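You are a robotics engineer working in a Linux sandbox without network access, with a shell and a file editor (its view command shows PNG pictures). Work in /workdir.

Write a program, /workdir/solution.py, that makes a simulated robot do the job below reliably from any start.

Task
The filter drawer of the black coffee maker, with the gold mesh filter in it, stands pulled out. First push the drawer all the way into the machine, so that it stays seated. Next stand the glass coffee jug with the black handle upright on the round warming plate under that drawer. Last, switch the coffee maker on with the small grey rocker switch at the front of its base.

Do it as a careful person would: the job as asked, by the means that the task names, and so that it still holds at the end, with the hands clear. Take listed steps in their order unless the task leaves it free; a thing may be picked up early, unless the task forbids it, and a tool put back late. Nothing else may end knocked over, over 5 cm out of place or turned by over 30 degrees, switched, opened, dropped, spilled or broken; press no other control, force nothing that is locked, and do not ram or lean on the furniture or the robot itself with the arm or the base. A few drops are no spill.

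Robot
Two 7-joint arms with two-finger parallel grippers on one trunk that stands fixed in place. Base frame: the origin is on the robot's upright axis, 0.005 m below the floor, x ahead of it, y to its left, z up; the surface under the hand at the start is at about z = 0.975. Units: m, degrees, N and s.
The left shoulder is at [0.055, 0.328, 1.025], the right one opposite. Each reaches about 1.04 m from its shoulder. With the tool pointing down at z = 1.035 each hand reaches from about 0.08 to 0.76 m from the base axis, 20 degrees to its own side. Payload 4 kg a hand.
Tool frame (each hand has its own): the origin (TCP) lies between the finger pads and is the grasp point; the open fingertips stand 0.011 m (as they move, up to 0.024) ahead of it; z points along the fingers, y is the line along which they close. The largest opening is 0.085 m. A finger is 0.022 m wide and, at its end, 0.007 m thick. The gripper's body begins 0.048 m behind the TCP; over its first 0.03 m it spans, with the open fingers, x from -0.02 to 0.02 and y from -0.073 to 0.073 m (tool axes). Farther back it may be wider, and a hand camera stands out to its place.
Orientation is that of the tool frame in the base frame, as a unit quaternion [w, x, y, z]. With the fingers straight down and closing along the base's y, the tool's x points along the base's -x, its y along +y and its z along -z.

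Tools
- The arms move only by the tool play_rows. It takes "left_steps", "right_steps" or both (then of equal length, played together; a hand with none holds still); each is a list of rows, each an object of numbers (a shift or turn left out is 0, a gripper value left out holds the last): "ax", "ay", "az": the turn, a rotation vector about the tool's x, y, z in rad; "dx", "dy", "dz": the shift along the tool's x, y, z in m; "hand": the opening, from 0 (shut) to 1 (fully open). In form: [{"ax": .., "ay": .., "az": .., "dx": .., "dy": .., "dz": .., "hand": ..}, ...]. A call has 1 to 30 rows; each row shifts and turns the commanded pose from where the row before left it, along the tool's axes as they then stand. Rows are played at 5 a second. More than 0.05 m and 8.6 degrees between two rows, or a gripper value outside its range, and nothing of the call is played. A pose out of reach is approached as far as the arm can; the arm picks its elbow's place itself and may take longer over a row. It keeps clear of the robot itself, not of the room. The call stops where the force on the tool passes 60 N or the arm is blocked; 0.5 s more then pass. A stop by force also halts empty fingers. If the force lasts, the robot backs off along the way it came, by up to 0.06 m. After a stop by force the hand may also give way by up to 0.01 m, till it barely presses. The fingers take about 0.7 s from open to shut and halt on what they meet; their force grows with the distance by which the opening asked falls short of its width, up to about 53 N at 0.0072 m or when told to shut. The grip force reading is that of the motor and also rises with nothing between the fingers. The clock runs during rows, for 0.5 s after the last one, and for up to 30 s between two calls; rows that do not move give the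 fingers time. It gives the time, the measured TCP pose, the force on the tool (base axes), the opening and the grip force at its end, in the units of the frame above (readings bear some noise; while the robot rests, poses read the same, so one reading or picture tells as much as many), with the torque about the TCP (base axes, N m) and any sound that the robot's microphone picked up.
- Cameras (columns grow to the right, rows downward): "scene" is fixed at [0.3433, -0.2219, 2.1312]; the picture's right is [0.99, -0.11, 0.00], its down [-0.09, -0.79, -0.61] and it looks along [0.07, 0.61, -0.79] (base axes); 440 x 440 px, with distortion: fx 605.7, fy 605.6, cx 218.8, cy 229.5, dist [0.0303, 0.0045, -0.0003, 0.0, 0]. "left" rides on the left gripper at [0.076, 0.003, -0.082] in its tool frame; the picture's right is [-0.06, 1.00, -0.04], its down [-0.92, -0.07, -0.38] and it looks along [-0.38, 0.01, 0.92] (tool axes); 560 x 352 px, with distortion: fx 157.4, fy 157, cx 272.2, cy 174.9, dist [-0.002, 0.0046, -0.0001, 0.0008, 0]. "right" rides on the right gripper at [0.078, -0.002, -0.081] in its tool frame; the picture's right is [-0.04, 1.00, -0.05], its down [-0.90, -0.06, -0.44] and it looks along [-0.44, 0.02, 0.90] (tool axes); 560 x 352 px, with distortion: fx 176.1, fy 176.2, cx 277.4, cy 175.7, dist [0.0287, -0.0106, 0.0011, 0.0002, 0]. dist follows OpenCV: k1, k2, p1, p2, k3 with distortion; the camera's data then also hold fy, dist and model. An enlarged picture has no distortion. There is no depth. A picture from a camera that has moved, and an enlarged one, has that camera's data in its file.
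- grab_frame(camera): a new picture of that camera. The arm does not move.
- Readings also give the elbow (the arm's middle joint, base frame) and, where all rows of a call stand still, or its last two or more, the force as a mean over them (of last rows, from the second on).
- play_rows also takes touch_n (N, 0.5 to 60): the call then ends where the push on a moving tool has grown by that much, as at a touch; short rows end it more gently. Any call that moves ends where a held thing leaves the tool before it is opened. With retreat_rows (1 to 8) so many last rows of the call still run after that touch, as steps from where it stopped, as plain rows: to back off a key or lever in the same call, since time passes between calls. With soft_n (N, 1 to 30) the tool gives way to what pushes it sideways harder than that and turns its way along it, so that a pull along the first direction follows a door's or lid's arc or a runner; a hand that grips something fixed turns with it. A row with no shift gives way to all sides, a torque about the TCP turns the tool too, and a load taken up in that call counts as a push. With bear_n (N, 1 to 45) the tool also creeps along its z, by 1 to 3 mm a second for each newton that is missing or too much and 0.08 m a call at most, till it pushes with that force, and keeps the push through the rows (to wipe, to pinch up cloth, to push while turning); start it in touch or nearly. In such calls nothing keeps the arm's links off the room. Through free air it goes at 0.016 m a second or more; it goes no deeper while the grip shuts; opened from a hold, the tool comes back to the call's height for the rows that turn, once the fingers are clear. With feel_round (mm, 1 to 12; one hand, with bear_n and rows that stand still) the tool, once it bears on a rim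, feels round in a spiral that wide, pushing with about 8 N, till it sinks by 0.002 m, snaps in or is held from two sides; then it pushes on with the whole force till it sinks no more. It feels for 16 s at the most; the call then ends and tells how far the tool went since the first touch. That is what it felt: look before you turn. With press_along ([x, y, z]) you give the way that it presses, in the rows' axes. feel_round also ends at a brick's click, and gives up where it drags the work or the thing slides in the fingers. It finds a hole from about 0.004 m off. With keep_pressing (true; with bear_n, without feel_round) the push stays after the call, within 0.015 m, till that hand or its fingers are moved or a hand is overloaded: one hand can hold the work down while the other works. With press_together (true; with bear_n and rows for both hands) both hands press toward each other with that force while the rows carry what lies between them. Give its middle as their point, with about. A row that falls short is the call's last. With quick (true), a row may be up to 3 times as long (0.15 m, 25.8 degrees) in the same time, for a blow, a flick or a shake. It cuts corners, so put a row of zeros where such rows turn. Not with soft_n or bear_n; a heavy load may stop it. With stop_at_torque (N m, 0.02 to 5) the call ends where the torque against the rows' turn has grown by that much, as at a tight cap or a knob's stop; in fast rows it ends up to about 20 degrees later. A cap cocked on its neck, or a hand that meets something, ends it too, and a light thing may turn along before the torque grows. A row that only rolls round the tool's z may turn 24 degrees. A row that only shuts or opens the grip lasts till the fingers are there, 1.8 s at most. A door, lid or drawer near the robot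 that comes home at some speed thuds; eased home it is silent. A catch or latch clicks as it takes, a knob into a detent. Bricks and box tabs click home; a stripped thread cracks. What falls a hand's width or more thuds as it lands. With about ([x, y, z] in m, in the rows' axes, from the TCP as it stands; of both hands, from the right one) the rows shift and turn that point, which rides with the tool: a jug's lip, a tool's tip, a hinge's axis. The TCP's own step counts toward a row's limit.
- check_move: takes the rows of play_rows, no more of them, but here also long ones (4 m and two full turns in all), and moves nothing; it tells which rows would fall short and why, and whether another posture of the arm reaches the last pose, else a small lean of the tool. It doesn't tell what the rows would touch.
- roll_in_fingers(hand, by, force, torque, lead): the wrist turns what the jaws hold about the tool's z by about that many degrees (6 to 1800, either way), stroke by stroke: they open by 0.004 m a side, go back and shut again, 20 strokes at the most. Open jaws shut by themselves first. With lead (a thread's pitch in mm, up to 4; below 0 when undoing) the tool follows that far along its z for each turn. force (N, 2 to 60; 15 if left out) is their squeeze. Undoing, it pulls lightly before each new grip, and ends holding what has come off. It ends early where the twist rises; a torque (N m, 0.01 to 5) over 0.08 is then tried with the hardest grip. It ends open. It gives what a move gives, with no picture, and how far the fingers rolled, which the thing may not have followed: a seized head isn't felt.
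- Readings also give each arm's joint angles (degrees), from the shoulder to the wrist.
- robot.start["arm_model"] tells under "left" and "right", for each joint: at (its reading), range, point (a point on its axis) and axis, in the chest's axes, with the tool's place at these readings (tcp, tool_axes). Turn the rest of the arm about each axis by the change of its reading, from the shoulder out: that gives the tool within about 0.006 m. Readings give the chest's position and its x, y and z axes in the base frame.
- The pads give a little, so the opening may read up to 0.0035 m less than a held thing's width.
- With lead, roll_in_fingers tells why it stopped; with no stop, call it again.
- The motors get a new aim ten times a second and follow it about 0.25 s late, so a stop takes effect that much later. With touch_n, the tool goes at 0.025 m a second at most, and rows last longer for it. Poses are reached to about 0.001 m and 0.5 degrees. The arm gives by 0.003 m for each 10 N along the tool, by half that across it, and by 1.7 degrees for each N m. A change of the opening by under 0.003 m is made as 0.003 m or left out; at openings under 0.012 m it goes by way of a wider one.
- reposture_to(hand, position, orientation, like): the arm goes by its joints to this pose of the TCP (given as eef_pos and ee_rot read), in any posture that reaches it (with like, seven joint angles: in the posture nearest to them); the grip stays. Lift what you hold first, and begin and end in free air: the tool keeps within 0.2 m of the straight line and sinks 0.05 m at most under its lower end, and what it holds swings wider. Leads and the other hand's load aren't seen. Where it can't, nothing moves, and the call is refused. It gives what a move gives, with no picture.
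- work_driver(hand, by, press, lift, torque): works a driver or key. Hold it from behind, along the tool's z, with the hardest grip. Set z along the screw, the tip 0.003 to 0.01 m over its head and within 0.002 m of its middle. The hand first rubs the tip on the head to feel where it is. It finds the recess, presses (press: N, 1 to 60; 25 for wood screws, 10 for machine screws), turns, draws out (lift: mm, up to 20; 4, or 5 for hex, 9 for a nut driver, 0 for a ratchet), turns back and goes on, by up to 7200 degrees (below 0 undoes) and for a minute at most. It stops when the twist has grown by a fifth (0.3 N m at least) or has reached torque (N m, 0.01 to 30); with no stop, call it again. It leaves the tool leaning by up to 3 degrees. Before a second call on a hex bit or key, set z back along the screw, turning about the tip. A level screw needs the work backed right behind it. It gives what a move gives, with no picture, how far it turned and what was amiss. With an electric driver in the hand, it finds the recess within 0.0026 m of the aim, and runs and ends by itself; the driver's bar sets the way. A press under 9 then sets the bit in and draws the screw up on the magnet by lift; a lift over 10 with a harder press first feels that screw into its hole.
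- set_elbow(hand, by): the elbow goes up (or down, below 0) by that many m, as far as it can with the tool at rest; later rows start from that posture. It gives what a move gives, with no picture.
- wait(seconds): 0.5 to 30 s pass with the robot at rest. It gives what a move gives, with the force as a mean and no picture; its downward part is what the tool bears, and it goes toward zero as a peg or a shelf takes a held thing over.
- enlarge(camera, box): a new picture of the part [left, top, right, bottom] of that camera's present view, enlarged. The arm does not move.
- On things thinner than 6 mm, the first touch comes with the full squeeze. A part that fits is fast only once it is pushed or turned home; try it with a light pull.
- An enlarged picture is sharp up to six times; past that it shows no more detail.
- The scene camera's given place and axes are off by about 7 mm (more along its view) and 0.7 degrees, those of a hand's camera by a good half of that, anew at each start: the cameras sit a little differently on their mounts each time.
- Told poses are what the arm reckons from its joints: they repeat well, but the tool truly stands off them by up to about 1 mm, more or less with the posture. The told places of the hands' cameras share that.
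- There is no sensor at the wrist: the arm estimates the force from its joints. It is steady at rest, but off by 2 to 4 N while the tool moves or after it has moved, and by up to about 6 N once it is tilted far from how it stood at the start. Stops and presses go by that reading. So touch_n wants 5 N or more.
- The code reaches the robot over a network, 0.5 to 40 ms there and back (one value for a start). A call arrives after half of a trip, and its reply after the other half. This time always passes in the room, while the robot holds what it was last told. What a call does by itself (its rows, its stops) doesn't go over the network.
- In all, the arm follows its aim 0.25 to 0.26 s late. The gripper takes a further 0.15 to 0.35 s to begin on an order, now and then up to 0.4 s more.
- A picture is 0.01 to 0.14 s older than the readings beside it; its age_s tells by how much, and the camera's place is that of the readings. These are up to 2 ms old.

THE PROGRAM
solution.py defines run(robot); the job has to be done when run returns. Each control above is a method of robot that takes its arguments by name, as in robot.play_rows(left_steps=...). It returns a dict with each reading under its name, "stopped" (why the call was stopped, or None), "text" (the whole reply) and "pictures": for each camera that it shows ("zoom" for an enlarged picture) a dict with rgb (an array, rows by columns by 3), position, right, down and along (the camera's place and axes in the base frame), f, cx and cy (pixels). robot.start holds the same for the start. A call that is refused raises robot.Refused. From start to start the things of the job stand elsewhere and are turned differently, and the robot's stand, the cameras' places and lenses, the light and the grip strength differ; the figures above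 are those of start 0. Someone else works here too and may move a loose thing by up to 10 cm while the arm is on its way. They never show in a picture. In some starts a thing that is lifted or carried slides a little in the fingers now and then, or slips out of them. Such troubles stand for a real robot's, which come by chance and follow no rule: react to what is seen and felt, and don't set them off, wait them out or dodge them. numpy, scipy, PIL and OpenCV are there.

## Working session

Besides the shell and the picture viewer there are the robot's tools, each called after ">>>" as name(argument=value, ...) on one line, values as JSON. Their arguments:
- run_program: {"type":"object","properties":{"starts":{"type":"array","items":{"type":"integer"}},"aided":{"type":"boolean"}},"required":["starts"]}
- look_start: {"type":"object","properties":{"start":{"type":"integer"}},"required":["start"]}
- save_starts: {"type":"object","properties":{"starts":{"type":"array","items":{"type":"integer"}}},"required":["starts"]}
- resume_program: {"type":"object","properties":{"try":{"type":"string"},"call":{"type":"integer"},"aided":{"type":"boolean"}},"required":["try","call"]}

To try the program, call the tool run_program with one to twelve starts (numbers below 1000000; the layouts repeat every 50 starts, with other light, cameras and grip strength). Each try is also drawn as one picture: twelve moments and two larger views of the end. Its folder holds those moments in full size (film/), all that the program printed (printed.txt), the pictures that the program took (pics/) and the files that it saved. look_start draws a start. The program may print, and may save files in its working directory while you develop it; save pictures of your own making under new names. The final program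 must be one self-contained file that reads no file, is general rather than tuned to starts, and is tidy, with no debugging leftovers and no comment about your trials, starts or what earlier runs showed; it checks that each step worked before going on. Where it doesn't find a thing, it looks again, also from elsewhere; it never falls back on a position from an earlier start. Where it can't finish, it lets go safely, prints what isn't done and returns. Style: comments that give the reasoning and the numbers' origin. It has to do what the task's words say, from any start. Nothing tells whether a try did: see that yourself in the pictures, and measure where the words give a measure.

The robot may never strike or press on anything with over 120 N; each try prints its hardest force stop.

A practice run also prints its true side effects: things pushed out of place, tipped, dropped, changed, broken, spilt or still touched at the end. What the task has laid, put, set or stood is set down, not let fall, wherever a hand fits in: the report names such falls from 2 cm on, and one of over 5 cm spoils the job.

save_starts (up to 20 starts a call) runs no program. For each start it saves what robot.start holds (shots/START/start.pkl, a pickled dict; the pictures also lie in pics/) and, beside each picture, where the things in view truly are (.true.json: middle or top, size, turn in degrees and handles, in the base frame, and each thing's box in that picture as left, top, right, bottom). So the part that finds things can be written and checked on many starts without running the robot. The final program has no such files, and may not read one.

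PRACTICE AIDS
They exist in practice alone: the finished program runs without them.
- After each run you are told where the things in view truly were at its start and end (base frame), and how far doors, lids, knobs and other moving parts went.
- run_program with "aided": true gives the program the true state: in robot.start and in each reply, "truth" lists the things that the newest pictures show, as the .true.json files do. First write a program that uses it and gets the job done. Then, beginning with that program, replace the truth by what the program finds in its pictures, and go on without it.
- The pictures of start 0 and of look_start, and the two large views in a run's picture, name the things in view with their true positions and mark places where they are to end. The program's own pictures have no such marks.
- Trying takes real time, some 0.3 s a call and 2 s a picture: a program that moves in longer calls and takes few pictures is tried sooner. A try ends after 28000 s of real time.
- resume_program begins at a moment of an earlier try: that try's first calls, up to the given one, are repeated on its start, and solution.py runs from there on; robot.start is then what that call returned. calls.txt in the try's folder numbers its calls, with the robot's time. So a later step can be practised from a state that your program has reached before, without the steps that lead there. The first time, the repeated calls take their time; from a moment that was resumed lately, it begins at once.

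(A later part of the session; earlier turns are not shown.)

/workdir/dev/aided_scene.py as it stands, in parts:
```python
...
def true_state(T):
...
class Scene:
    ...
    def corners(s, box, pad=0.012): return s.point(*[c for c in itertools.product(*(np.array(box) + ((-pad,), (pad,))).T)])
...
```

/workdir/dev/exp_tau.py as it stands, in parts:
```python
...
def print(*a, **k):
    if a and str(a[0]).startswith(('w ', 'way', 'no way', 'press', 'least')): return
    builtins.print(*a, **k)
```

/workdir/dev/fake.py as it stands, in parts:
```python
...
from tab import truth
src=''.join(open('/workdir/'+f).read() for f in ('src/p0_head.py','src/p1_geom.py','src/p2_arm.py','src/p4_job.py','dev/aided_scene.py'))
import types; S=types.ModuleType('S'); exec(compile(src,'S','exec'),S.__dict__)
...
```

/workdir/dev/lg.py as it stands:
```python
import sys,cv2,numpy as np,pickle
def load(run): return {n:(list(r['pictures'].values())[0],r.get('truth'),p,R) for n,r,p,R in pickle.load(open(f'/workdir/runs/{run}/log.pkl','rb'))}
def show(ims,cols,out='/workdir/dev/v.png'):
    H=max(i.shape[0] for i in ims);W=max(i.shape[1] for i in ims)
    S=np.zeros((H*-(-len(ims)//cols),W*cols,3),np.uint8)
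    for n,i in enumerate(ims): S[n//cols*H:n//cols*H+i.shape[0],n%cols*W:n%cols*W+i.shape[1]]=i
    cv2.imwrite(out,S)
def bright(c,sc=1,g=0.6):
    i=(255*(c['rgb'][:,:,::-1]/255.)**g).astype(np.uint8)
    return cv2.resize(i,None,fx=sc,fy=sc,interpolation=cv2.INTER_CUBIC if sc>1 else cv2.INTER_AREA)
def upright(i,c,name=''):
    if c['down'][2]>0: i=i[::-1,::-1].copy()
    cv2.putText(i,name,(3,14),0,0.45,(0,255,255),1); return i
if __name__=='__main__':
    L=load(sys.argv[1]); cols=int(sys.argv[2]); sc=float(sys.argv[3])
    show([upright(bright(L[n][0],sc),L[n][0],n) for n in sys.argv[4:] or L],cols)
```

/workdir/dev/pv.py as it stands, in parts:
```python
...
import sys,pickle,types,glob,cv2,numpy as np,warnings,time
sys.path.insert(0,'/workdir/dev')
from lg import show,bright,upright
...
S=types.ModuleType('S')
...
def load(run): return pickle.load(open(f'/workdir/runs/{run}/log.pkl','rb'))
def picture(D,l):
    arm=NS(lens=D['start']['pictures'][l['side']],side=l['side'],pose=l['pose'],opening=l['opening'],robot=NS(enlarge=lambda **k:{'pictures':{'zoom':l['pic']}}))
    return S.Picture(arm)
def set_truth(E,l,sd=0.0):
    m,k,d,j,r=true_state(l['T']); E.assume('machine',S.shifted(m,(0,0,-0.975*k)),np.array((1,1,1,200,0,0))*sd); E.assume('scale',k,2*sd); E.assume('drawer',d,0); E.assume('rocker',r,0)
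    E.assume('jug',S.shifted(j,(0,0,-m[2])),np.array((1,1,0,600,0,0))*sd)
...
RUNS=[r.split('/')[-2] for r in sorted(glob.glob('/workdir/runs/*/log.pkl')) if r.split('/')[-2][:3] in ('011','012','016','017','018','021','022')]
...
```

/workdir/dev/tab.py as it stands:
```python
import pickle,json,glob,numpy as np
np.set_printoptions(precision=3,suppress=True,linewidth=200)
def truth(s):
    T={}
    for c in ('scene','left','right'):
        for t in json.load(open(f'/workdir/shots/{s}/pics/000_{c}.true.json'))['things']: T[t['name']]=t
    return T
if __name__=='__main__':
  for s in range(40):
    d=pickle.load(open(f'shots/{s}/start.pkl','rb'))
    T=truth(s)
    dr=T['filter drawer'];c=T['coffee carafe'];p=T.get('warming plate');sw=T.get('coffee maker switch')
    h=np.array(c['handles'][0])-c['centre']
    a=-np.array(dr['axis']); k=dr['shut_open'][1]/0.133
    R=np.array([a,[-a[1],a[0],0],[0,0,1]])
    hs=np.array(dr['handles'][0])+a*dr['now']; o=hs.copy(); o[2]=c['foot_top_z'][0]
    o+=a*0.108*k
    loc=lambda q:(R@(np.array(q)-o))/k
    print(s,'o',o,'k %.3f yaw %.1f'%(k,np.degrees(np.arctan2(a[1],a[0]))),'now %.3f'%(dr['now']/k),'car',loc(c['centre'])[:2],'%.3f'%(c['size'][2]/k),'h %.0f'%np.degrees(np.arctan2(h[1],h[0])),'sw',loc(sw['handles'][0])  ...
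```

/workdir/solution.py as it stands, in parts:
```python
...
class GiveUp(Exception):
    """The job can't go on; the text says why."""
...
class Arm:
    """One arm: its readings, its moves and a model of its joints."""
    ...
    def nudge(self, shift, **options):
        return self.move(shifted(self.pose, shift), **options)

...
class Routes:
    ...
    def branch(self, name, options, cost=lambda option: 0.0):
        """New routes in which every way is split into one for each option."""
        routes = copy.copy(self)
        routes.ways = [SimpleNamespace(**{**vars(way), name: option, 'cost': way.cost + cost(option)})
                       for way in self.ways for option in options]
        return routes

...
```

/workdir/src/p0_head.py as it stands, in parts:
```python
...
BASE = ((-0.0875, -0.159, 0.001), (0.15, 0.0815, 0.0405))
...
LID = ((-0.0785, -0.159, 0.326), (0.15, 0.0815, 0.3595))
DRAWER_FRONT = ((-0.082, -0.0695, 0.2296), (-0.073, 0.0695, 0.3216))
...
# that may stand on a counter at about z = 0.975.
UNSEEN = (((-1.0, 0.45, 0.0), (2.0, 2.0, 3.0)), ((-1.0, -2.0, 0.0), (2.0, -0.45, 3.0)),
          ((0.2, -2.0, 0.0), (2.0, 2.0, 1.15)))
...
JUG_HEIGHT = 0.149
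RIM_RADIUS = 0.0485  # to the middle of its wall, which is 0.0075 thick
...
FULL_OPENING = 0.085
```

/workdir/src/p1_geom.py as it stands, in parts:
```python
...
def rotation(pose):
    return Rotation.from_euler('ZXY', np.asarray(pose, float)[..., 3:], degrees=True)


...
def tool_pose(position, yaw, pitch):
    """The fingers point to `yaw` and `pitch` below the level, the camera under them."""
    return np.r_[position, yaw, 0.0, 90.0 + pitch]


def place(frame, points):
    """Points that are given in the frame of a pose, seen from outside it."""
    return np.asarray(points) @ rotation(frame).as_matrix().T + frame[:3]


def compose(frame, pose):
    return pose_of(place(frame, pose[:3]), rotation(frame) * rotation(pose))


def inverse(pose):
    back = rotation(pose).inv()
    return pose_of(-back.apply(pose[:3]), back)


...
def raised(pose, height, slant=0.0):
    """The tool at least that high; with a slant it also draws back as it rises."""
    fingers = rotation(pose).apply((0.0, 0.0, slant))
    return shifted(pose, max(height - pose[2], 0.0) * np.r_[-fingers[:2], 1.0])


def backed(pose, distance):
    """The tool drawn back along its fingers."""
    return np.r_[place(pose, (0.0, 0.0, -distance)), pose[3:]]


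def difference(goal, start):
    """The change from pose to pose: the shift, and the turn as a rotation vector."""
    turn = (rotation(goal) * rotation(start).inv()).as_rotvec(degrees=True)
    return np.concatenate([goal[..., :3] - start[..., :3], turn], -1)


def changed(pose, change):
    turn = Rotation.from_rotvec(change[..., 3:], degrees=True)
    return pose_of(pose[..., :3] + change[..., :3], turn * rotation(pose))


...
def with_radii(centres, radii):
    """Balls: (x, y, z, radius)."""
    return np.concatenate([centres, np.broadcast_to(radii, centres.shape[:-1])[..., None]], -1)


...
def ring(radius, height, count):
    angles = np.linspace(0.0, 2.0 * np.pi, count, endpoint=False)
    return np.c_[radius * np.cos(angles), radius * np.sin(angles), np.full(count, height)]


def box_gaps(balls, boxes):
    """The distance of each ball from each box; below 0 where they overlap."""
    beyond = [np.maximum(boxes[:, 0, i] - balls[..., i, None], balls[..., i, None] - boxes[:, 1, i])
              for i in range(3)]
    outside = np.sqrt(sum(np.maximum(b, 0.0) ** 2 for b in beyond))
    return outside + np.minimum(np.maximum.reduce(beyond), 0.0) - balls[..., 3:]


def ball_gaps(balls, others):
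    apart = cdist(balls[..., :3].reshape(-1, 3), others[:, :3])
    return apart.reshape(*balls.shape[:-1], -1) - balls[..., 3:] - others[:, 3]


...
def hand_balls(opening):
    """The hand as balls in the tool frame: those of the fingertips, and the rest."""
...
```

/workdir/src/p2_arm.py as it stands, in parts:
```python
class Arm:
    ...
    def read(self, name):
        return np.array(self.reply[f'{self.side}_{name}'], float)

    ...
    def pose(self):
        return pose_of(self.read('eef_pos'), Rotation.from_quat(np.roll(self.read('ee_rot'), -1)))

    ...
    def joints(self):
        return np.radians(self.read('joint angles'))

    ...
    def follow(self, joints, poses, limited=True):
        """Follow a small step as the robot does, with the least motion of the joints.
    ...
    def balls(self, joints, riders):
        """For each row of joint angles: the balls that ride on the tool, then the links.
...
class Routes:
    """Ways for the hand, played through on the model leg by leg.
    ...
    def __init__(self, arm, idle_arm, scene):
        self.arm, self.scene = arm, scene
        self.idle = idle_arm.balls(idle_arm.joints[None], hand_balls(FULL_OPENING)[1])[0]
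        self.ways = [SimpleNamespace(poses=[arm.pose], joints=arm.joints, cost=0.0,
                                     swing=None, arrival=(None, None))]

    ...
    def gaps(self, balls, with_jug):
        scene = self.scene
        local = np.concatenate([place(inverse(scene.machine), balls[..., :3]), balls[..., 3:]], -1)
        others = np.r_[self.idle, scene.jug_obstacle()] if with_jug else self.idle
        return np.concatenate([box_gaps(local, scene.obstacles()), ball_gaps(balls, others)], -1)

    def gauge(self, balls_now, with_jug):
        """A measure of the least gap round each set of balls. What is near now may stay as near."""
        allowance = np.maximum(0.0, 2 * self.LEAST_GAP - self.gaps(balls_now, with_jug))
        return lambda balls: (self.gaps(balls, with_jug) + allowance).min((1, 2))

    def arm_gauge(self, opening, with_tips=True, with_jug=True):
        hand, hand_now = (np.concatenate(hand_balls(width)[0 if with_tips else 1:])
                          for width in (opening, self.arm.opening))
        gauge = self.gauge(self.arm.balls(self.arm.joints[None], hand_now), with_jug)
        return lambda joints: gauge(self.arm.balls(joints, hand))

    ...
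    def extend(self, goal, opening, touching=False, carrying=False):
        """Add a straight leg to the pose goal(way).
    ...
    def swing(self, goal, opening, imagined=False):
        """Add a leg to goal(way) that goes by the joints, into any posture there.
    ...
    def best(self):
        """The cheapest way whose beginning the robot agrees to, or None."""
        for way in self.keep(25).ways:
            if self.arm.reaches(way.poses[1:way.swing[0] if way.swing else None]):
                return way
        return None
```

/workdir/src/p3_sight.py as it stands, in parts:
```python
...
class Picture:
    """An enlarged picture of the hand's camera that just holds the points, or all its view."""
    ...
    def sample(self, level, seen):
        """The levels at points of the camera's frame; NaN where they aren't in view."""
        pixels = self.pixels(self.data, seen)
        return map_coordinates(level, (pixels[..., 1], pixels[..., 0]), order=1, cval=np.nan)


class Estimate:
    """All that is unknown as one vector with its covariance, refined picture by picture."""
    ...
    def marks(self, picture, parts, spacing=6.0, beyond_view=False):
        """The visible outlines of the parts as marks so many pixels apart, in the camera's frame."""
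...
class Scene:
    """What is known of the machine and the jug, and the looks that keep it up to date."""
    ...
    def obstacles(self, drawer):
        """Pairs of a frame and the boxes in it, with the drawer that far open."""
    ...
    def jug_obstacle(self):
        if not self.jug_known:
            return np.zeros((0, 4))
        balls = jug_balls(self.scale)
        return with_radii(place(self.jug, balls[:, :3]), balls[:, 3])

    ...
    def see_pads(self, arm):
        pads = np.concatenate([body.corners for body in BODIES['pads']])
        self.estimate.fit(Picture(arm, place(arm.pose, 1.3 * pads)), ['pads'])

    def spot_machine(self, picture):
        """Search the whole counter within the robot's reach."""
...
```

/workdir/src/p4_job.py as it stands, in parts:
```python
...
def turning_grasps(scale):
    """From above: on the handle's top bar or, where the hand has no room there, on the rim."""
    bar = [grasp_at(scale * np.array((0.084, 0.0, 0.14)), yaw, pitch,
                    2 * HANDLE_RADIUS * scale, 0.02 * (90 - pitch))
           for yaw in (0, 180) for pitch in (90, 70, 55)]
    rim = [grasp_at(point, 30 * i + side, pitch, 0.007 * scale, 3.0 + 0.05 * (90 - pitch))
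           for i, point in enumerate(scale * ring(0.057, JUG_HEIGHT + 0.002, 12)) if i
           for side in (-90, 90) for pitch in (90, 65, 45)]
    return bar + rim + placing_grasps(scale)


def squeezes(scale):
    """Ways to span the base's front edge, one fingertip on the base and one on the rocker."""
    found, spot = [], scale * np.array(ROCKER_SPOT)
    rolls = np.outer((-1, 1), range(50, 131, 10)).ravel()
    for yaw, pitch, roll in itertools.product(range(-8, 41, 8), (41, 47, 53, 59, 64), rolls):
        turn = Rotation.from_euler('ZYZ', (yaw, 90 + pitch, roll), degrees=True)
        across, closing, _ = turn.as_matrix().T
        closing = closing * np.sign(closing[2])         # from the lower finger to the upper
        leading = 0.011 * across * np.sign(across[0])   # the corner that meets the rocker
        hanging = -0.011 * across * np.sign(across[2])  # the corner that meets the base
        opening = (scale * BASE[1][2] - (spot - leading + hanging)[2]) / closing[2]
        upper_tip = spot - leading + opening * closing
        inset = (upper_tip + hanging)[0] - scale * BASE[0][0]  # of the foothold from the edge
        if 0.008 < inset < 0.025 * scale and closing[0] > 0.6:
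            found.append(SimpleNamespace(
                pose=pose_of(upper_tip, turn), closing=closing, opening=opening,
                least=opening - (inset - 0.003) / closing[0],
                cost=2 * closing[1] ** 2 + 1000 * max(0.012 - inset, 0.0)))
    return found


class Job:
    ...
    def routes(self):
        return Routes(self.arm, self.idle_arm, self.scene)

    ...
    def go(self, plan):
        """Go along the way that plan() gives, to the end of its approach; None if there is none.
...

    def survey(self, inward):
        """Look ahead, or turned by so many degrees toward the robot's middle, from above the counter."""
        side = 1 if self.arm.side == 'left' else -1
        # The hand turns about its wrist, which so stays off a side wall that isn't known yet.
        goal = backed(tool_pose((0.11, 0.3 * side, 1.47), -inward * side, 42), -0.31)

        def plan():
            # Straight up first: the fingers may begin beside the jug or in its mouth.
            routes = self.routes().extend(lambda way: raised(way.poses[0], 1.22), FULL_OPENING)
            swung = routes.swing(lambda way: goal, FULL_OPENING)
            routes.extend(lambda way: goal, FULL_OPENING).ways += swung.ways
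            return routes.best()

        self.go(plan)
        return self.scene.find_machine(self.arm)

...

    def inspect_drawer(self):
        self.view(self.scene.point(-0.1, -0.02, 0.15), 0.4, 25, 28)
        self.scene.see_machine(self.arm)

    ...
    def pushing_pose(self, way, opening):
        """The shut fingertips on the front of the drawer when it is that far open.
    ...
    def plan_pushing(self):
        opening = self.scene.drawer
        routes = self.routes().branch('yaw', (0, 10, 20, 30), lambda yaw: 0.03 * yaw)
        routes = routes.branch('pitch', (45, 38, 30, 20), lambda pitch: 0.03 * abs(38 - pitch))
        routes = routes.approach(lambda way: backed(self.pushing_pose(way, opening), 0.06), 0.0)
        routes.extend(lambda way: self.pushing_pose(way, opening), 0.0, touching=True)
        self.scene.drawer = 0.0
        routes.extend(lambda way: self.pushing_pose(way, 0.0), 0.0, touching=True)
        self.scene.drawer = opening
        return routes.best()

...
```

```bash
cd /workdir; python3 - <<'E'
s=open('src/p2_arm.py').read()
s=s.replace("""        self.arm, self.scene = arm, scene
        self.idle =""","""        self.arm, self.scene, self.obstacles = arm, scene, scene.obstacles(scene.drawer)
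        self.idle =""")
a=s.index("        scene = self.scene\n        local ="); b=s.index("    def gauge(")
s=s[:a]+"""        others = np.r_[self.idle, self.scene.jug_obstacle()] if with_jug else self.idle
        gaps = [box_gaps(with_radii(place(inverse(frame), balls[..., :3]), balls[..., 3]), boxes)
                for frame, boxes in self.obstacles]
        return np.concatenate([*gaps, ball_gaps(balls, others)], -1)

"""+s[b:]
open('src/p2_arm.py','w').write(s)
s=open('src/p4_job.py').read()
s=s.replace("""        self.scene.drawer = 0.0
        routes.extend(lambda way: self.pushing_pose(way, 0.0), 0.0, touching=True)
        self.scene.drawer = opening
        return routes.best()""","""        routes.obstacles = self.scene.obstacles(0.0)
        return routes.extend(lambda way: self.pushing_pose(way, 0.0), 0.0, touching=True).best()""")
s=s.replace("ring(0.057, JUG_HEIGHT + 0.002, 12)","ring(RIM_RADIUS, JUG_HEIGHT + 0.002, 12)")
s=s.replace("0.008 < inset < 0.025 * scale","0.002 < inset < 0.019 * scale").replace("(inset - 0.003) / closing[0]","(inset + 0.0005) / closing[0]").replace("max(0.012 - inset, 0.0)","max(0.006 - inset, 0.0)")
open('src/p4_job.py','w').write(s)
E
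cat > dev/t_survey.py <<'E'
from pv import *
from tab import truth
exec(compile(open('/workdir/src/p4_job.py').read(),'p4','exec'),S.__dict__)
POSES=[((0.11,0.3,1.47),0,42),((0.09,0.27,1.54),12,36),((0.12,0.27,1.58),10,38),((0.10,0.25,1.5),12,30),((0.13,0.2,1.55),15,36),((0.06,0.25,1.5),12,30)]
def one(n):
    st=pickle.load(open(f'/workdir/shots/{n}/start.pkl','rb')); robot=NS(start=st); job=S.Job(robot); out=['%2d'%n]
    m,k,d,j,_=true_state(truth(n)); sc=S.Scene(); set_truth(sc.estimate,{'T':truth(n)}); sc.kitchen=sc.machine; sc.jug_known=True
    for w,yaw,pitch in POSES:
        goal=S.backed(S.tool_pose(w,yaw,pitch),-0.31)
        r=job.routes().extend(lambda way:S.raised(way.poses[0],1.22),0.085); n0=len(r.ways); sw=r.swing(lambda way:goal,0.085); r.extend(lambda way:goal,0.085)
        R=S.Routes(job.arm,job.idle_arm,sc); b=np.concatenate(S.hand_balls(0.085)); b[:,:3]=S.place(goal,b[:,:3]); gap=R.gaps(b,True).min()
        a=job.arm; ax=S.rotation(goal).apply(a.camera_axes)
        pic=dict(a.lens,position=S.place(goal,a.camera),right=ax[0],down=ax[1],along=ax[2])
        P=picture({'start':st},dict(side='left',pose=goal,opening=0.085,pic=pic))
        vis=sc.estimate.marks(P,S.MACHINE_PARTS).outermost.sum()/sc.estimate.marks(P,S.MACHINE_PARTS,beyond_view=True).outermost.sum()
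        out.append('%d%d%2d g%3.0f v%3.0f |'%(n0,len(r.ways),len(sw.ways),gap*1e3,vis*100))
    return ' '.join(out)+' '+str(job.arm.pose[:3])
if __name__=='__main__':
    from multiprocessing import Pool
    with Pool(2) as p:
        for o in p.imap(one,range(40)): print(o,flush=True)
E
cd dev; OMP_NUM_THREADS=1 timeout 560 python3 t_survey.py
```

```text
 0 11 2 g102 v 84 | 11 3 g155 v100 | 11 3 g150 v100 | 11 3 g130 v100 | 11 2 g134 v 99 | 11 2 g162 v100 | [0.373 0.335 1.129]
 1 11 2 g 94 v 97 | 11 3 g116 v100 | 11 3 g108 v100 | 11 3 g 97 v 82 | 11 2 g 60 v100 | 11 2 g 98 v 98 | [0.312 0.338 1.205]
 2 11 2 g129 v 88 | 11 3 g156 v100 | 11 3 g162 v100 | 11 3 g171 v100 | 11 2 g203 v100 | 11 2 g174 v100 | [0.374 0.335 1.129]
 3 11 2 g120 v100 | 11 3 g138 v100 | 11 3 g139 v100 | 11 3 g125 v100 | 11 2 g 86 v100 | 11 2 g128 v100 | [0.297 0.352 1.227]
 4 11 2 g 90 v 88 | 11 3 g151 v 97 | 11 3 g156 v100 | 11 3 g147 v100 | 11 2 g159 v100 | 11 2 g169 v100 | [0.373 0.336 1.129]
 5 10 0 g149 v 94 | 10 2 g160 v 80 | 10 6 g138 v 69 | 10 2 g135 v 61 | 11 4 g128 v 72 | 10 0 g175 v 76 | [0.22  0.305 1.255]
 6 10 0 g152 v 97 | 10 0 g159 v100 | 10 1 g168 v100 | 10 0 g158 v100 | 10 0 g121 v100 | 10 0 g160 v100 | [0.377 0.392 1.212]
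 7 11 2 g130 v100 | 11 2 g152 v100 | 11 2 g146 v100 | 11 2 g134 v100 | 11 1 g 98 v100 | 11 1 g136 v100 | [0.25  0.386 1.242]
 8 11 2 g 88 v 84 | 11 3 g160 v100 | 11 3 g156 v100 | 11 3 g137 v 99 | 11 2 g151 v 97 | 11 2 g170 v100 | [0.374 0.336 1.129]
 9 11 2 g115 v 85 | 11 3 g178 v100 | 11 3 g171 v100 | 11 3 g157 v100 | 11 2 g158 v100 | 11 2 g191 v100 | [0.374 0.335 1.129]
10 11 2 g142 v100 | 11 2 g127 v100 | 11 2 g136 v 96 | 11 2 g145 v 79 | 11 1 g126 v 93 | 11 1 g144 v 86 | [0.258 0.382 1.218]
11 11 2 g119 v 85 | 11 3 g193 v100 | 11 3 g200 v100 | 11 3 g190 v100 | 11 2 g212 v100 | 11 2 g198 v100 | [0.372 0.334 1.129]
12 10 0 g134 v100 | 10 0 g120 v100 | 10 2 g128 v100 | 10 0 g137 v 99 | 10 0 g107 v100 | 10 0 g137 v100 | [0.378 0.391 1.212]
13 11 2 g106 v 79 | 11 3 g190 v100 | 11 3 g197 v100 | 11 3 g176 v100 | 11 2 g198 v 99 | 11 2 g185 v100 | [0.373 0.335 1.129]
14 11 2 g139 v100 | 11 2 g131 v 96 | 11 2 g136 v 90 | 11 2 g143 v 76 | 11 1 g106 v 85 | 11 1 g144 v 81 | [0.267 0.374 1.225]
15 11 2 g108 v 85 | 11 3 g139 v100 | 11 3 g139 v100 | 11 3 g117 v100 | 11 2 g127 v100 | 11 2 g150 v100 | [0.373 0.335 1.129]
16 11 2 g145 v100 | 11 3 g169 v100 | 11 3 g165 v 83 | 11 3 g151 v 77 | 11 2 g113 v 84 | 11 2 g153 v 81 | [0.306 0.344 1.219]
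17 10 0 g156 v100 | 10 0 g155 v 78 | 10 2 g166 v 69 | 10 0 g162 v 62 | 10 3 g124 v 76 | 10 0 g165 v 73 | [0.314 0.336 1.217]
18 11 2 g100 v 87 | 11 3 g169 v100 | 11 3 g174 v100 | 11 3 g166 v100 | 11 2 g174 v100 | 11 2 g184 v100 | [0.373 0.335 1.129]
19 11 2 g181 v100 | 11 2 g191 v100 | 11 2 g183 v100 | 11 2 g165 v100 | 11 1 g127 v100 | 11 1 g180 v100 | [0.327 0.434 1.189]
20 11 2 g148 v 98 | 11 3 g160 v100 | 11 3 g168 v100 | 11 3 g153 v100 | 11 2 g116 v100 | 11 2 g158 v100 | [0.308 0.342 1.225]
21 10 0 g132 v100 | 10 0 g119 v100 | 10 2 g127 v100 | 10 2 g135 v100 | 10 1 g178 v100 | 10 1 g136 v100 | [0.32  0.331 1.26 ]
22 11 2 g120 v100 | 11 2 g107 v100 | 11 2 g113 v100 | 11 2 g122 v100 | 11 1 g165 v100 | 11 1 g125 v100 | [0.26  0.379 1.257]
23 11 2 g122 v100 | 11 2 g109 v100 | 11 2 g116 v100 | 11 2 g125 v100 | 11 1 g167 v100 | 11 1 g127 v100 | [0.253 0.384 1.238]
24 11 1 g138 v100 | 11 1 g161 v100 | 11 1 g157 v100 | 11 2 g142 v100 | 11 1 g105 v100 | 11 1 g145 v100 | [0.336 0.427 1.22 ]
25 11 2 g112 v 86 | 11 3 g151 v100 | 11 3 g159 v100 | 11 3 g166 v100 | 11 2 g179 v100 | 11 2 g168 v100 | [0.373 0.336 1.129]
26 11 2 g126 v100 | 11 2 g148 v100 | 11 2 g137 v100 | 11 2 g130 v100 | 11 1 g 92 v100 | 11 1 g130 v100 | [0.264 0.377 1.231]
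27 11 2 g156 v100 | 11 2 g144 v100 | 11 2 g149 v100 | 11 2 g159 v100 | 11 1 g200 v100 | 11 1 g162 v100 | [0.264 0.376 1.245]
28 11 2 g143 v100 | 11 2 g129 v100 | 11 2 g137 v100 | 11 2 g146 v100 | 11 1 g126 v100 | 11 1 g146 v100 | [0.252 0.384 1.238]
29 10 0 g162 v 93 | 10 1 g175 v100 | 10 5 g156 v100 | 10 2 g153 v100 | 11 4 g145 v100 | 10 0 g191 v100 | [0.222 0.304 1.256]
30 10 0 g143 v100 | 10 0 g131 v100 | 10 2 g137 v100 | 10 2 g146 v100 | 10 1 g187 v100 | 10 1 g150 v100 | [0.305 0.344 1.271]
31 11 2 g 92 v 77 | 11 3 g168 v100 | 11 3 g172 v100 | 11 3 g150 v100 | 11 2 g164 v 97 | 11 2 g175 v100 | [0.373 0.336 1.129]
32 11 2 g120 v100 | 11 2 g143 v100 | 11 2 g139 v100 | 11 2 g124 v100 | 11 1 g 87 v100 | 11 1 g127 v100 | [0.331 0.431 1.22 ]
33 11 2 g156 v100 | 11 2 g150 v100 | 11 2 g155 v100 | 11 2 g161 v100 | 11 1 g124 v100 | 11 1 g163 v100 | [0.328 0.433 1.216]
34 11 2 g130 v100 | 11 2 g154 v100 | 11 2 g150 v100 | 11 2 g135 v100 | 11 1 g 98 v100 | 11 1 g138 v100 | [0.306 0.448 1.221]
35 11 2 g153 v 94 | 11 2 g161 v100 | 11 2 g154 v100 | 11 2 g150 v100 | 11 1 g138 v100 | 11 1 g178 v100 | [0.256 0.383 1.246]
36 11 2 g163 v 99 | 11 2 g150 v100 | 11 2 g157 v 93 | 11 2 g166 v 79 | 11 1 g167 v 90 | 11 2 g168 v 83 | [0.273 0.37  1.249]
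37 11 2 g 61 v 60 | 11 3 g 52 v 61 | 11 5 g 43 v 62 | 11 3 g 48 v 58 | 11 2 g 75 v 58 | 11 2 g 73 v 63 | [0.485 0.227 1.129]
38 11 2 g120 v 84 | 11 3 g197 v100 | 11 3 g202 v100 | 11 3 g185 v100 | 11 2 g192 v100 | 11 2 g203 v100 | [0.373 0.335 1.129]
39 11 2 g167 v 94 | 11 2 g178 v100 | 11 2 g156 v100 | 11 2 g153 v 95 | 11 1 g144 v100 | 11 1 g193 v100 | [0.266 0.376 1.251]
```

```bash
cd /workdir/dev; cat > /tmp/a.py <<'E'
import sys; sys.path.insert(0,'/workdir/dev')
from t_survey import *
for n in (0,1,3,7,19,24,5,6,12,17,21,29,30,37):
    st=pickle.load(open(f'/workdir/shots/{n}/start.pkl','rb')); job=S.Job(NS(start=st)); a=job.arm
    m,k,d,j,_=true_state(truth(n))
    if n==0: print(np.degrees(a.limits))
    goal=S.backed(S.tool_pose((0.12,0.27,1.58),10,38),-0.31); R=job.routes(); g=R.arm_gauge(0.085)
    q=a.joints[None]; p0=S.raised(a.pose,1.22); q,_=a.follow(q,p0[None]); q,_=a.follow(q,p0[None]); why=''
    for t in np.linspace(0,1,20):
        q,ok=a.follow(q,S.changed(p0,t*S.difference(goal,p0))[None])
        hb=np.concatenate(S.hand_balls(0.085)); G=R.gaps(a.balls(q,hb),True)[0]; G0=R.gaps(a.balls(a.joints[None],hb),True)[0]; G=G+np.maximum(0,0.006-G0)
        if not why and (not ok[0] or abs(q[0,5])<0.12 or G.min()<0.003): i=np.unravel_index(G.argmin(),G.shape); why=f't{t:.2f} ok{ok[0]} ball {i[0]-len(hb)} obs {i[1]}'
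    print(n,a.pose.round(2),np.degrees(a.joints).round(),a.read('elbow').round(2),'wall %.2f'%(m[1]+0.12*k),'->',np.degrees(q[0]).round(),why)
    if n in (0,5,6,37): print('   right',job.idle_arm.pose.round(2),np.degrees(job.idle_arm.joints).round())
E
OMP_NUM_THREADS=1 python3 /tmp/a.py
```

```text
[[-175. -126. -175.    2. -175. -117. -175.]
 [ 175.  126.  175.  145.  175.  117.  175.]]
0 [  0.37   0.33   1.13  -0.11  -0.11 180.  ] [-109.  -21.  -77.   90.  -21.   95. -149.] [0.1  0.18 1.42] wall 0.56 -> [ -74.  -37.  -14.   81.  -45.   92. -150.] 
   right [  0.37  -0.34   1.13  -0.11  -0.23 180.  ] [117. -42.  60.  93.  38. 107. 128.]
1 [  0.31   0.34   1.2   -0.11   0.   180.  ] [ -92.  -20.  -55.   83.  -17.  108. -147.] [0.06 0.18 1.42] wall 0.63 -> [ -78.  -37.  -13.   81.  -48.   94. -148.] 
3 [  0.3    0.35   1.23   0.11  -0.   179.89] [ -81.  -16.  -49.   80.  -13.  110. -151.] [0.04 0.21 1.43] wall 0.49 -> [ -73.  -36.  -14.   81.  -44.   91. -150.] 
7 [  0.25   0.39   1.24   0.11   0.11 179.89] [ -63.  -15.  -28.   80.   -8.  113. -147.] [0.   0.23 1.43] wall 0.53 -> [ -64.  -35.  -15.   81.  -38.   86. -156.] 
19 [  0.33   0.43   1.19  -0.     0.   180.  ] [ -35.   -3.  -12.   83.   -1.  100. -157.] [0.04 0.32 1.44] wall 0.65 -> [ -37.  -31.  -16.   81.  -16.   77. -174.] 
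24 [  0.34   0.43   1.22  -0.     0.   179.89] [  -7.   -2.   12.   76.    0.  105. -161.] [0.05 0.33 1.44] wall 0.55 -> [ -36.  -31.  -16.   81.  -15.   77. -175.] 
5 [  0.22   0.31   1.25  -0.     0.   180.  ] [ 55. -20.  22.  82.   9. 117. 150.] [-0.02  0.45  1.42] wall 0.63 -> [ 47. -25.   1.  81.  41.  88. 136.] t0.37 okTrue ball 5 obs 0
   right [  0.37  -0.34   1.13  -0.     0.   180.  ] [  80.   21.  111.   93.  -20.   95. -149.]
6 [  0.38   0.39   1.21  -0.     0.   180.  ] [   6.    2.   18.   74.   -1.  104. -168.] [0.08 0.33 1.44] wall 0.59 -> [ -36.  -31.  -16.   81.  -15.   77. -175.] t0.16 okTrue ball 5 obs 0
   right [  0.38   0.01   1.21  -0.     0.   179.89] [ 48.  24.   1.  45.  -0. 111. 133.]
12 [  0.38   0.39   1.21  -0.11   0.   180.  ] [  23.    2.   36.   74.   -1.  104. -167.] [0.08 0.33 1.44] wall 0.51 -> [ -36.  -31.  -16.   81.  -15.   77. -175.] t0.11 okTrue ball 5 obs 0
17 [  0.31   0.34   1.22  -0.     0.   180.  ] [ 68. -15.  49.  82.  12. 107. 163.] [0.03 0.43 1.43] wall 0.59 -> [ 56. -25.   3.  81.  46.  92. 133.] t0.05 okTrue ball 5 obs 0
21 [  0.32   0.33   1.26   0.34  -0.11 179.89] [ 73. -12.  55.  72.  10. 115. 165.] [0.04 0.41 1.44] wall 0.50 -> [ 60. -25.   4.  82.  48.  94. 131.] t0.05 okTrue ball 5 obs 0
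29 [  0.22   0.3    1.26  -0.     0.23 180.  ] [ 56. -20.  23.  81.   9. 117. 149.] [-0.01  0.45  1.42] wall 0.60 -> [ 45. -25.   0.  81.  40.  88. 137.] t0.63 okTrue ball 5 obs 0
30 [   0.31    0.34    1.27   -0.      0.   -179.89] [ 65. -12.  49.  71.  10. 117. 168.] [0.03 0.41 1.44] wall 0.47 -> [ 54. -25.   3.  82.  45.  91. 133.] t0.05 okTrue ball 5 obs 0
37 [  0.49   0.23   1.13  -0.     0.   180.  ] [ -6.  20. -31.  70.  10.  93. 158.] [0.2  0.35 1.42] wall -0.12 -> [-15. -28. -13.  81.   2.  75. 170.] 
   right [  0.37  -0.34   1.13  -0.11   0.   180.  ] [115. -40.  62.  93.  36. 106. 131.]
```

```bash
cd /workdir/dev; sed -i 's/^POSES=.*/POSES=[((0.08,0.27,1.55),10,41),((0.08,0.27,1.61),10,41),((0.13,0.27,1.55),10,41),((0.13,0.27,1.61),10,41),((0.08,0.2,1.61),10,41),((0.13,0.2,1.55),10,41)]/' t_survey.py; OMP_NUM_THREADS=1 timeout 560 python3 t_survey.py | cut -c1-112 | awk '!/11 [0-9] g... v100 \| 11 [0-9] g... v100 \| 11 [0-9] g... v100/'
```

```text
 0 11 3 g169 v 94 | 11 2 g178 v100 | 11 3 g129 v 95 | 11 2 g152 v100 | 11 2 g199 v 97 | 11 2 g151 v 91 | [0.373 
 4 11 3 g162 v 96 | 11 2 g162 v100 | 11 3 g147 v 96 | 11 2 g158 v100 | 11 2 g230 v100 | 11 2 g165 v 92 | [0.373 
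 5 10 1 g188 v100 | 10 3 g188 v 82 | 10 3 g138 v 85 | 11 6 g138 v 70 | 11 6 g196 v 85 | 11 4 g146 v 88 | [0.22  
 6 10 0 g166 v100 | 10 0 g166 v100 | 10 0 g166 v100 | 10 1 g160 v100 | 10 0 g113 v100 | 10 0 g 97 v100 | [0.377 
 8 11 3 g173 v 91 | 11 2 g180 v100 | 11 3 g135 v 90 | 11 2 g165 v100 | 11 2 g224 v 96 | 11 2 g162 v 89 | [0.374 
 9 11 3 g198 v 96 | 11 2 g221 v100 | 11 3 g155 v 95 | 11 2 g171 v100 | 11 2 g226 v100 | 11 2 g176 v 93 | [0.374 
11 11 3 g203 v100 | 11 2 g203 v100 | 11 3 g192 v 97 | 11 2 g202 v100 | 11 2 g261 v100 | 11 2 g192 v 94 | [0.372 
12 10 0 g130 v100 | 10 0 g130 v100 | 10 2 g129 v100 | 10 2 g129 v100 | 10 1 g100 v100 | 10 0 g 82 v100 | [0.378 
13 11 3 g192 v 95 | 11 2 g200 v100 | 11 3 g178 v 90 | 11 2 g199 v100 | 11 2 g248 v 97 | 11 2 g178 v 90 | [0.373 
15 11 3 g158 v 95 | 11 2 g187 v100 | 11 3 g115 v 93 | 11 2 g140 v100 | 11 2 g194 v100 | 11 2 g145 v 92 | [0.373 
17 10 0 g163 v100 | 10 0 g163 v 81 | 10 0 g168 v 84 | 10 3 g166 v 77 | 10 4 g115 v 84 | 10 3 g101 v 84 | [0.314 
21 10 0 g129 v100 | 10 0 g129 v100 | 10 2 g128 v100 | 10 2 g128 v100 | 10 1 g199 v100 | 10 1 g198 v100 | [0.32  
29 10 0 g183 v100 | 10 3 g183 v100 | 10 3 g157 v100 | 10 6 g157 v100 | 11 6 g213 v100 | 11 4 g163 v100 | [0.222 
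30 10 0 g143 v100 | 10 0 g143 v100 | 10 2 g138 v100 | 10 2 g138 v100 | 10 1 g213 v100 | 10 1 g208 v100 | [0.305 
31 11 3 g178 v 94 | 11 2 g178 v100 | 11 3 g149 v 89 | 11 2 g177 v100 | 11 2 g236 v 97 | 11 2 g173 v 88 | [0.373 
37 11 3 g 76 v 84 | 11 2 g 76 v 91 | 11 3 g 44 v 65 | 11 3 g 44 v 65 | 11 3 g130 v100 | 11 2 g 98 v 90 | [0.485 
38 11 3 g205 v 96 | 11 2 g205 v100 | 11 3 g184 v 93 | 11 2 g203 v100 | 11 2 g259 v100 | 11 2 g201 v 92 | [0.373 
```

```bash
cd /workdir/dev; cat > /tmp/a.py <<'E'
import sys; sys.path.insert(0,'/workdir/dev')
from pv import *
V={}
def contrast(self,picture,parts,places):
    marks = self.marks(picture, parts, 0.025 * picture.data['f'], beyond_view=True)
    matrix, shift = self.frame(parts[0], picture); o=marks.outermost; n=o.sum()
    pts=np.r_[(marks.points+0.009*marks.normals)[o],(marks.points-0.009*marks.normals)[o],(marks.points-0.02*marks.normals)[~o][::2]]
    pts=(pts-shift)@np.linalg.inv(matrix).T
    turns = S.Rotation.from_euler('z', -places[:, 3], degrees=True).as_matrix()
    points = pts @ (turns * places[:, 4, None, None]) + places[:, None, :3]
    v=picture.sample(marks.level,S.place(S.inverse(S.compose(picture.camera, self[picture.side])), points))-np.nanmedian(marks.level)
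    out,ins,deep=v[:,:n],v[:,n:2*n],v[:,2*n:]; z=np.nan_to_num
    c=z(np.tanh((out-ins)/0.4)).mean(1); c2=z(np.tanh((out-ins)/0.2)).mean(1)
    light=z(np.clip((v[:,n:]+0.45)/0.3,0,1)).mean(1)
    c3=z(np.tanh((out-ins)/0.25)*(ins<-0.3)).mean(1)
    size=places[:,4]/np.linalg.norm(places[:,:3]+(0,0,0.17)-picture.camera[:3],axis=1)
    V.setdefault('p',[]).append(places); V.setdefault('s',[]).append(np.c_[c,c2,c-light,c2-light,c3,c3-light,(c2-light)*size**0.5,(c3-light)*size**0.5,(c3-light)*size])
    return c
S.Estimate.contrast=contrast; S.Scene.best_fit=lambda *a:None
def one(r):
    L=(D:=load(r))['log']; out=[]
    for i in [i for i,l in enumerate(L) if l['name']=='survey']:
        V.clear(); sc=S.Scene(); sc.estimate.fit(picture(D,L[i+3]),['pads']); sc.spot_machine(picture(D,L[i]))
        p,s=np.concatenate(V['p']),np.concatenate(V['s']); m,k,*_=true_state(L[i]['T'])
        near=(np.abs(p-np.r_[m[:4],k])<(0.04,0.035,0.035,14,1)).all(1); far=(np.abs(p-np.r_[m[:4],k])>(0.07,0.06,0.05,25,1)).any(1)
        out.append(f'{r:12s} {s[near].max(0)-s[far].max(0)}')
    return '\n'.join(out)
if __name__=='__main__':
    from multiprocessing import Pool
    with Pool(2) as p:
        for o in p.imap(one,list({r.split('_')[1]:r for r in RUNS}.values())): print(o,flush=True)
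E
OMP_NUM_THREADS=1 timeout 560 python3 /tmp/a.py
```

```text
018_start0   [0.04 0.02 0.   0.01 0.06 0.02 0.08 0.1  0.25]
022_start37  [-0.11 -0.14 -0.05 -0.06 -0.11 -0.06 -0.06 -0.07 -0.1 ]
022_start37  [ 0.05  0.03  0.01  0.04  0.03 -0.   -0.01 -0.05 -0.11]
011_start39  [ 0.01 -0.05  0.   -0.06 -0.03 -0.03  0.01  0.03  0.02]
012_start12  [0.09 0.02 0.1  0.02 0.03 0.05 0.07 0.11 0.08]
022_start13  [-0.1  -0.1  -0.1  -0.14 -0.12 -0.12 -0.06 -0.04  0.01]
021_start27  [0.11 0.04 0.1  0.05 0.09 0.08 0.08 0.11 0.08]
012_start34  [ 0.01 -0.05 -0.01 -0.07 -0.03 -0.05 -0.05 -0.03 -0.01]
012_start5   [-0.05 -0.07 -0.06 -0.06 -0.04 -0.05 -0.05 -0.04 -0.06]
017_start15  [-0.04 -0.08 -0.07 -0.11 -0.08 -0.11 -0.05 -0.02  0.04]
017_start18  [0.04 0.01 0.06 0.03 0.01 0.02 0.14 0.12 0.24]
017_start31  [-0.01 -0.03  0.   -0.04 -0.02 -0.03  0.02  0.01 -0.06]
017_start63  [-0.06 -0.09 -0.07 -0.09 -0.09 -0.09 -0.01 -0.01 -0.06]
017_start8   [-0.07 -0.05 -0.03 -0.04 -0.03 -0.01  0.05  0.08  0.18]
022_start1   [0.05 0.03 0.07 0.04 0.02 0.04 0.09 0.08 0.14]
022_start19  [ 0.05  0.03  0.02  0.01  0.03  0.   -0.01 -0.02 -0.06]
022_start24  [-0.05 -0.07 -0.1  -0.12 -0.06 -0.1  -0.05 -0.06  0.06]
022_start6   [-0.05 -0.05 -0.03 -0.05 -0.05 -0.05 -0.05 -0.05 -0.06]
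```

```bash
cd /workdir; python3 - <<'E'
s=open('src/p0_head.py').read()
s=s.replace("(((-1.0, 0.45, 0.0), (2.0, 2.0, 3.0)), ((-1.0, -2.0, 0.0), (2.0, -0.45, 3.0)),","(((-1.0, 0.47, 0.0), (2.0, 2.0, 3.0)), ((-1.0, -2.0, 0.0), (2.0, -0.47, 3.0)),")
open('src/p0_head.py','w').write(s)
s=open('src/p4_job.py').read()
a=s.index("    def survey(self, inward)"); b=s.index("    def inspect_drawer")
s=s[:a]+'''    def survey(self, outward, pitch):
        """Look for the machine from above the shoulder, where nothing unseen can be in the way."""
        side = 1 if self.arm.side == 'left' else -1

        def lookout(way):  # the wrist is 0.31 m behind the TCP
            return backed(tool_pose(way.wrist * (1, side, 1), outward * side, pitch), -0.31)

        def plan():
            # Straight up first: the fingers may begin beside the jug or in its mouth.
            routes = self.routes().extend(lambda way: raised(way.poses[0], 1.22), FULL_OPENING)
            wrists = corners(((0.08, 0.25, 1.56), (0.13, 0.2, 1.62)))
            routes = routes.branch('wrist', wrists, lambda wrist: 20 * np.abs(wrist - wrists[0]).sum())
            swung = routes.swing(lookout, FULL_OPENING)
            routes.extend(lookout, FULL_OPENING).ways += swung.ways
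            return routes.best()

        return self.go(plan) is not None and self.scene.find_machine(self.arm)

    def find_machine(self):
        for outward, pitch, _ in itertools.product((10, -25), (41, 52), 'lr'):
            if self.survey(outward, pitch):
                break
            self.arm, self.idle_arm = self.idle_arm, self.arm
        else:
            raise GiveUp('the coffee maker was not found')
        plate = self.scene.machine[:3]
        if np.linalg.norm(self.idle_arm.points[1] - plate) < np.linalg.norm(self.arm.points[1] - plate):
            self.arm, self.idle_arm = self.idle_arm, self.arm
            self.survey(0, 41)

'''+s[b:]
open('src/p4_job.py','w').write(s)
E
cat > dev/logger.py <<'E'

# ---- practice logging
import pickle, time
np.set_printoptions(precision=1, suppress=True, linewidth=200)
LOG, TR, TRUTH, JOB = [], [], {}, []
E
sed -n '/^def true_state/,/^    return np.r_/p' dev/aided_scene.py >> dev/logger.py
cat >> dev/logger.py <<'E'
import sys
class Tap:
    """The robot, noting every picture."""
    def __init__(s, robot): s.robot = robot; TRUTH.update({t['name']: t for t in robot.start.get('truth', [])})
    def __getattr__(s, name): return getattr(s.robot, name)
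    def enlarge(s, camera, box):
        r = s.robot.enlarge(camera=camera, box=box); f = sys._getframe(1); arm = f.f_locals['arm']
        names = []
        while f is not None and len(names) < 6: names.append(f.f_code.co_name); f = f.f_back
        seen = {t['name']: t for t in r.get('truth', [])}; TRUTH.update(seen)
        LOG.append(dict(name='<'.join(names[1:]), side=camera, pic=r['pictures']['zoom'], pose=arm.pose, opening=arm.opening, T=dict(TRUTH), seen=list(seen), box=box,
                        prior=(JOB[0].scene.estimate.values.copy(), JOB[0].scene.estimate.covariance.copy()), clock=r['clock']))
        return r
_init = Job.__init__
def init(self, robot): _init(self, robot); JOB[:] = [self]
Job.__init__ = init
_play = Arm.play
def play(self, rows, **o):
    q0, pose0 = self.joints, self.pose
    r = _play(self, rows, **o)
    if not r: print('STOP', self.reply['stopped'][:60], end='; ')
    TR.append(dict(pose=self.pose, q=self.joints, q0=q0, pose0=pose0, F=self.read('contact_force'), M=self.read('wrist_torque'), w=self.opening, gf=self.read('grip_force'), rows=rows, heard=self.reply.get('heard'), clock=self.reply['clock'], T={t['name']: t for t in self.reply.get('truth', []) if 'coffee' in t['name'] or 'drawer' in t['name']}))
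    return r
Arm.play = play
_run = run
def run(robot):
    try: _run(Tap(robot))
    finally: pickle.dump(dict(start=robot.start, log=LOG, tr=TR), open('log.pkl', 'wb'))
E
cat > /tmp/collect.py <<'E'
def find_machine(self, arm):
    self.see_pads(arm); Picture(arm); m, k, d, j, _ = true_state(TRUTH)
    Picture(arm, place(m, k * np.r_[corners(BASE, 0.03), corners(LID, 0.03), corners(DRAWER_FRONT, 0.03) - (0.13, 0, 0)]))
    Picture(arm, place(m, k * corners(BASE, 0.015)))
    Picture(arm, place(m, k * np.r_[corners(DRAWER_FRONT, 0.015) - (0.13, 0, 0), corners(LID, 0.015)[:4]]))
    arm.nudge((0, -0.1, 0)); Picture(arm)
    return True
Scene.find_machine = find_machine
def _run(robot): print(Job(robot).survey(10, 41))
E
cat src/p[0-4]*.py dev/logger.py /tmp/collect.py > solution.py; python3 -c "import solution"
```

```text
(no output)
```

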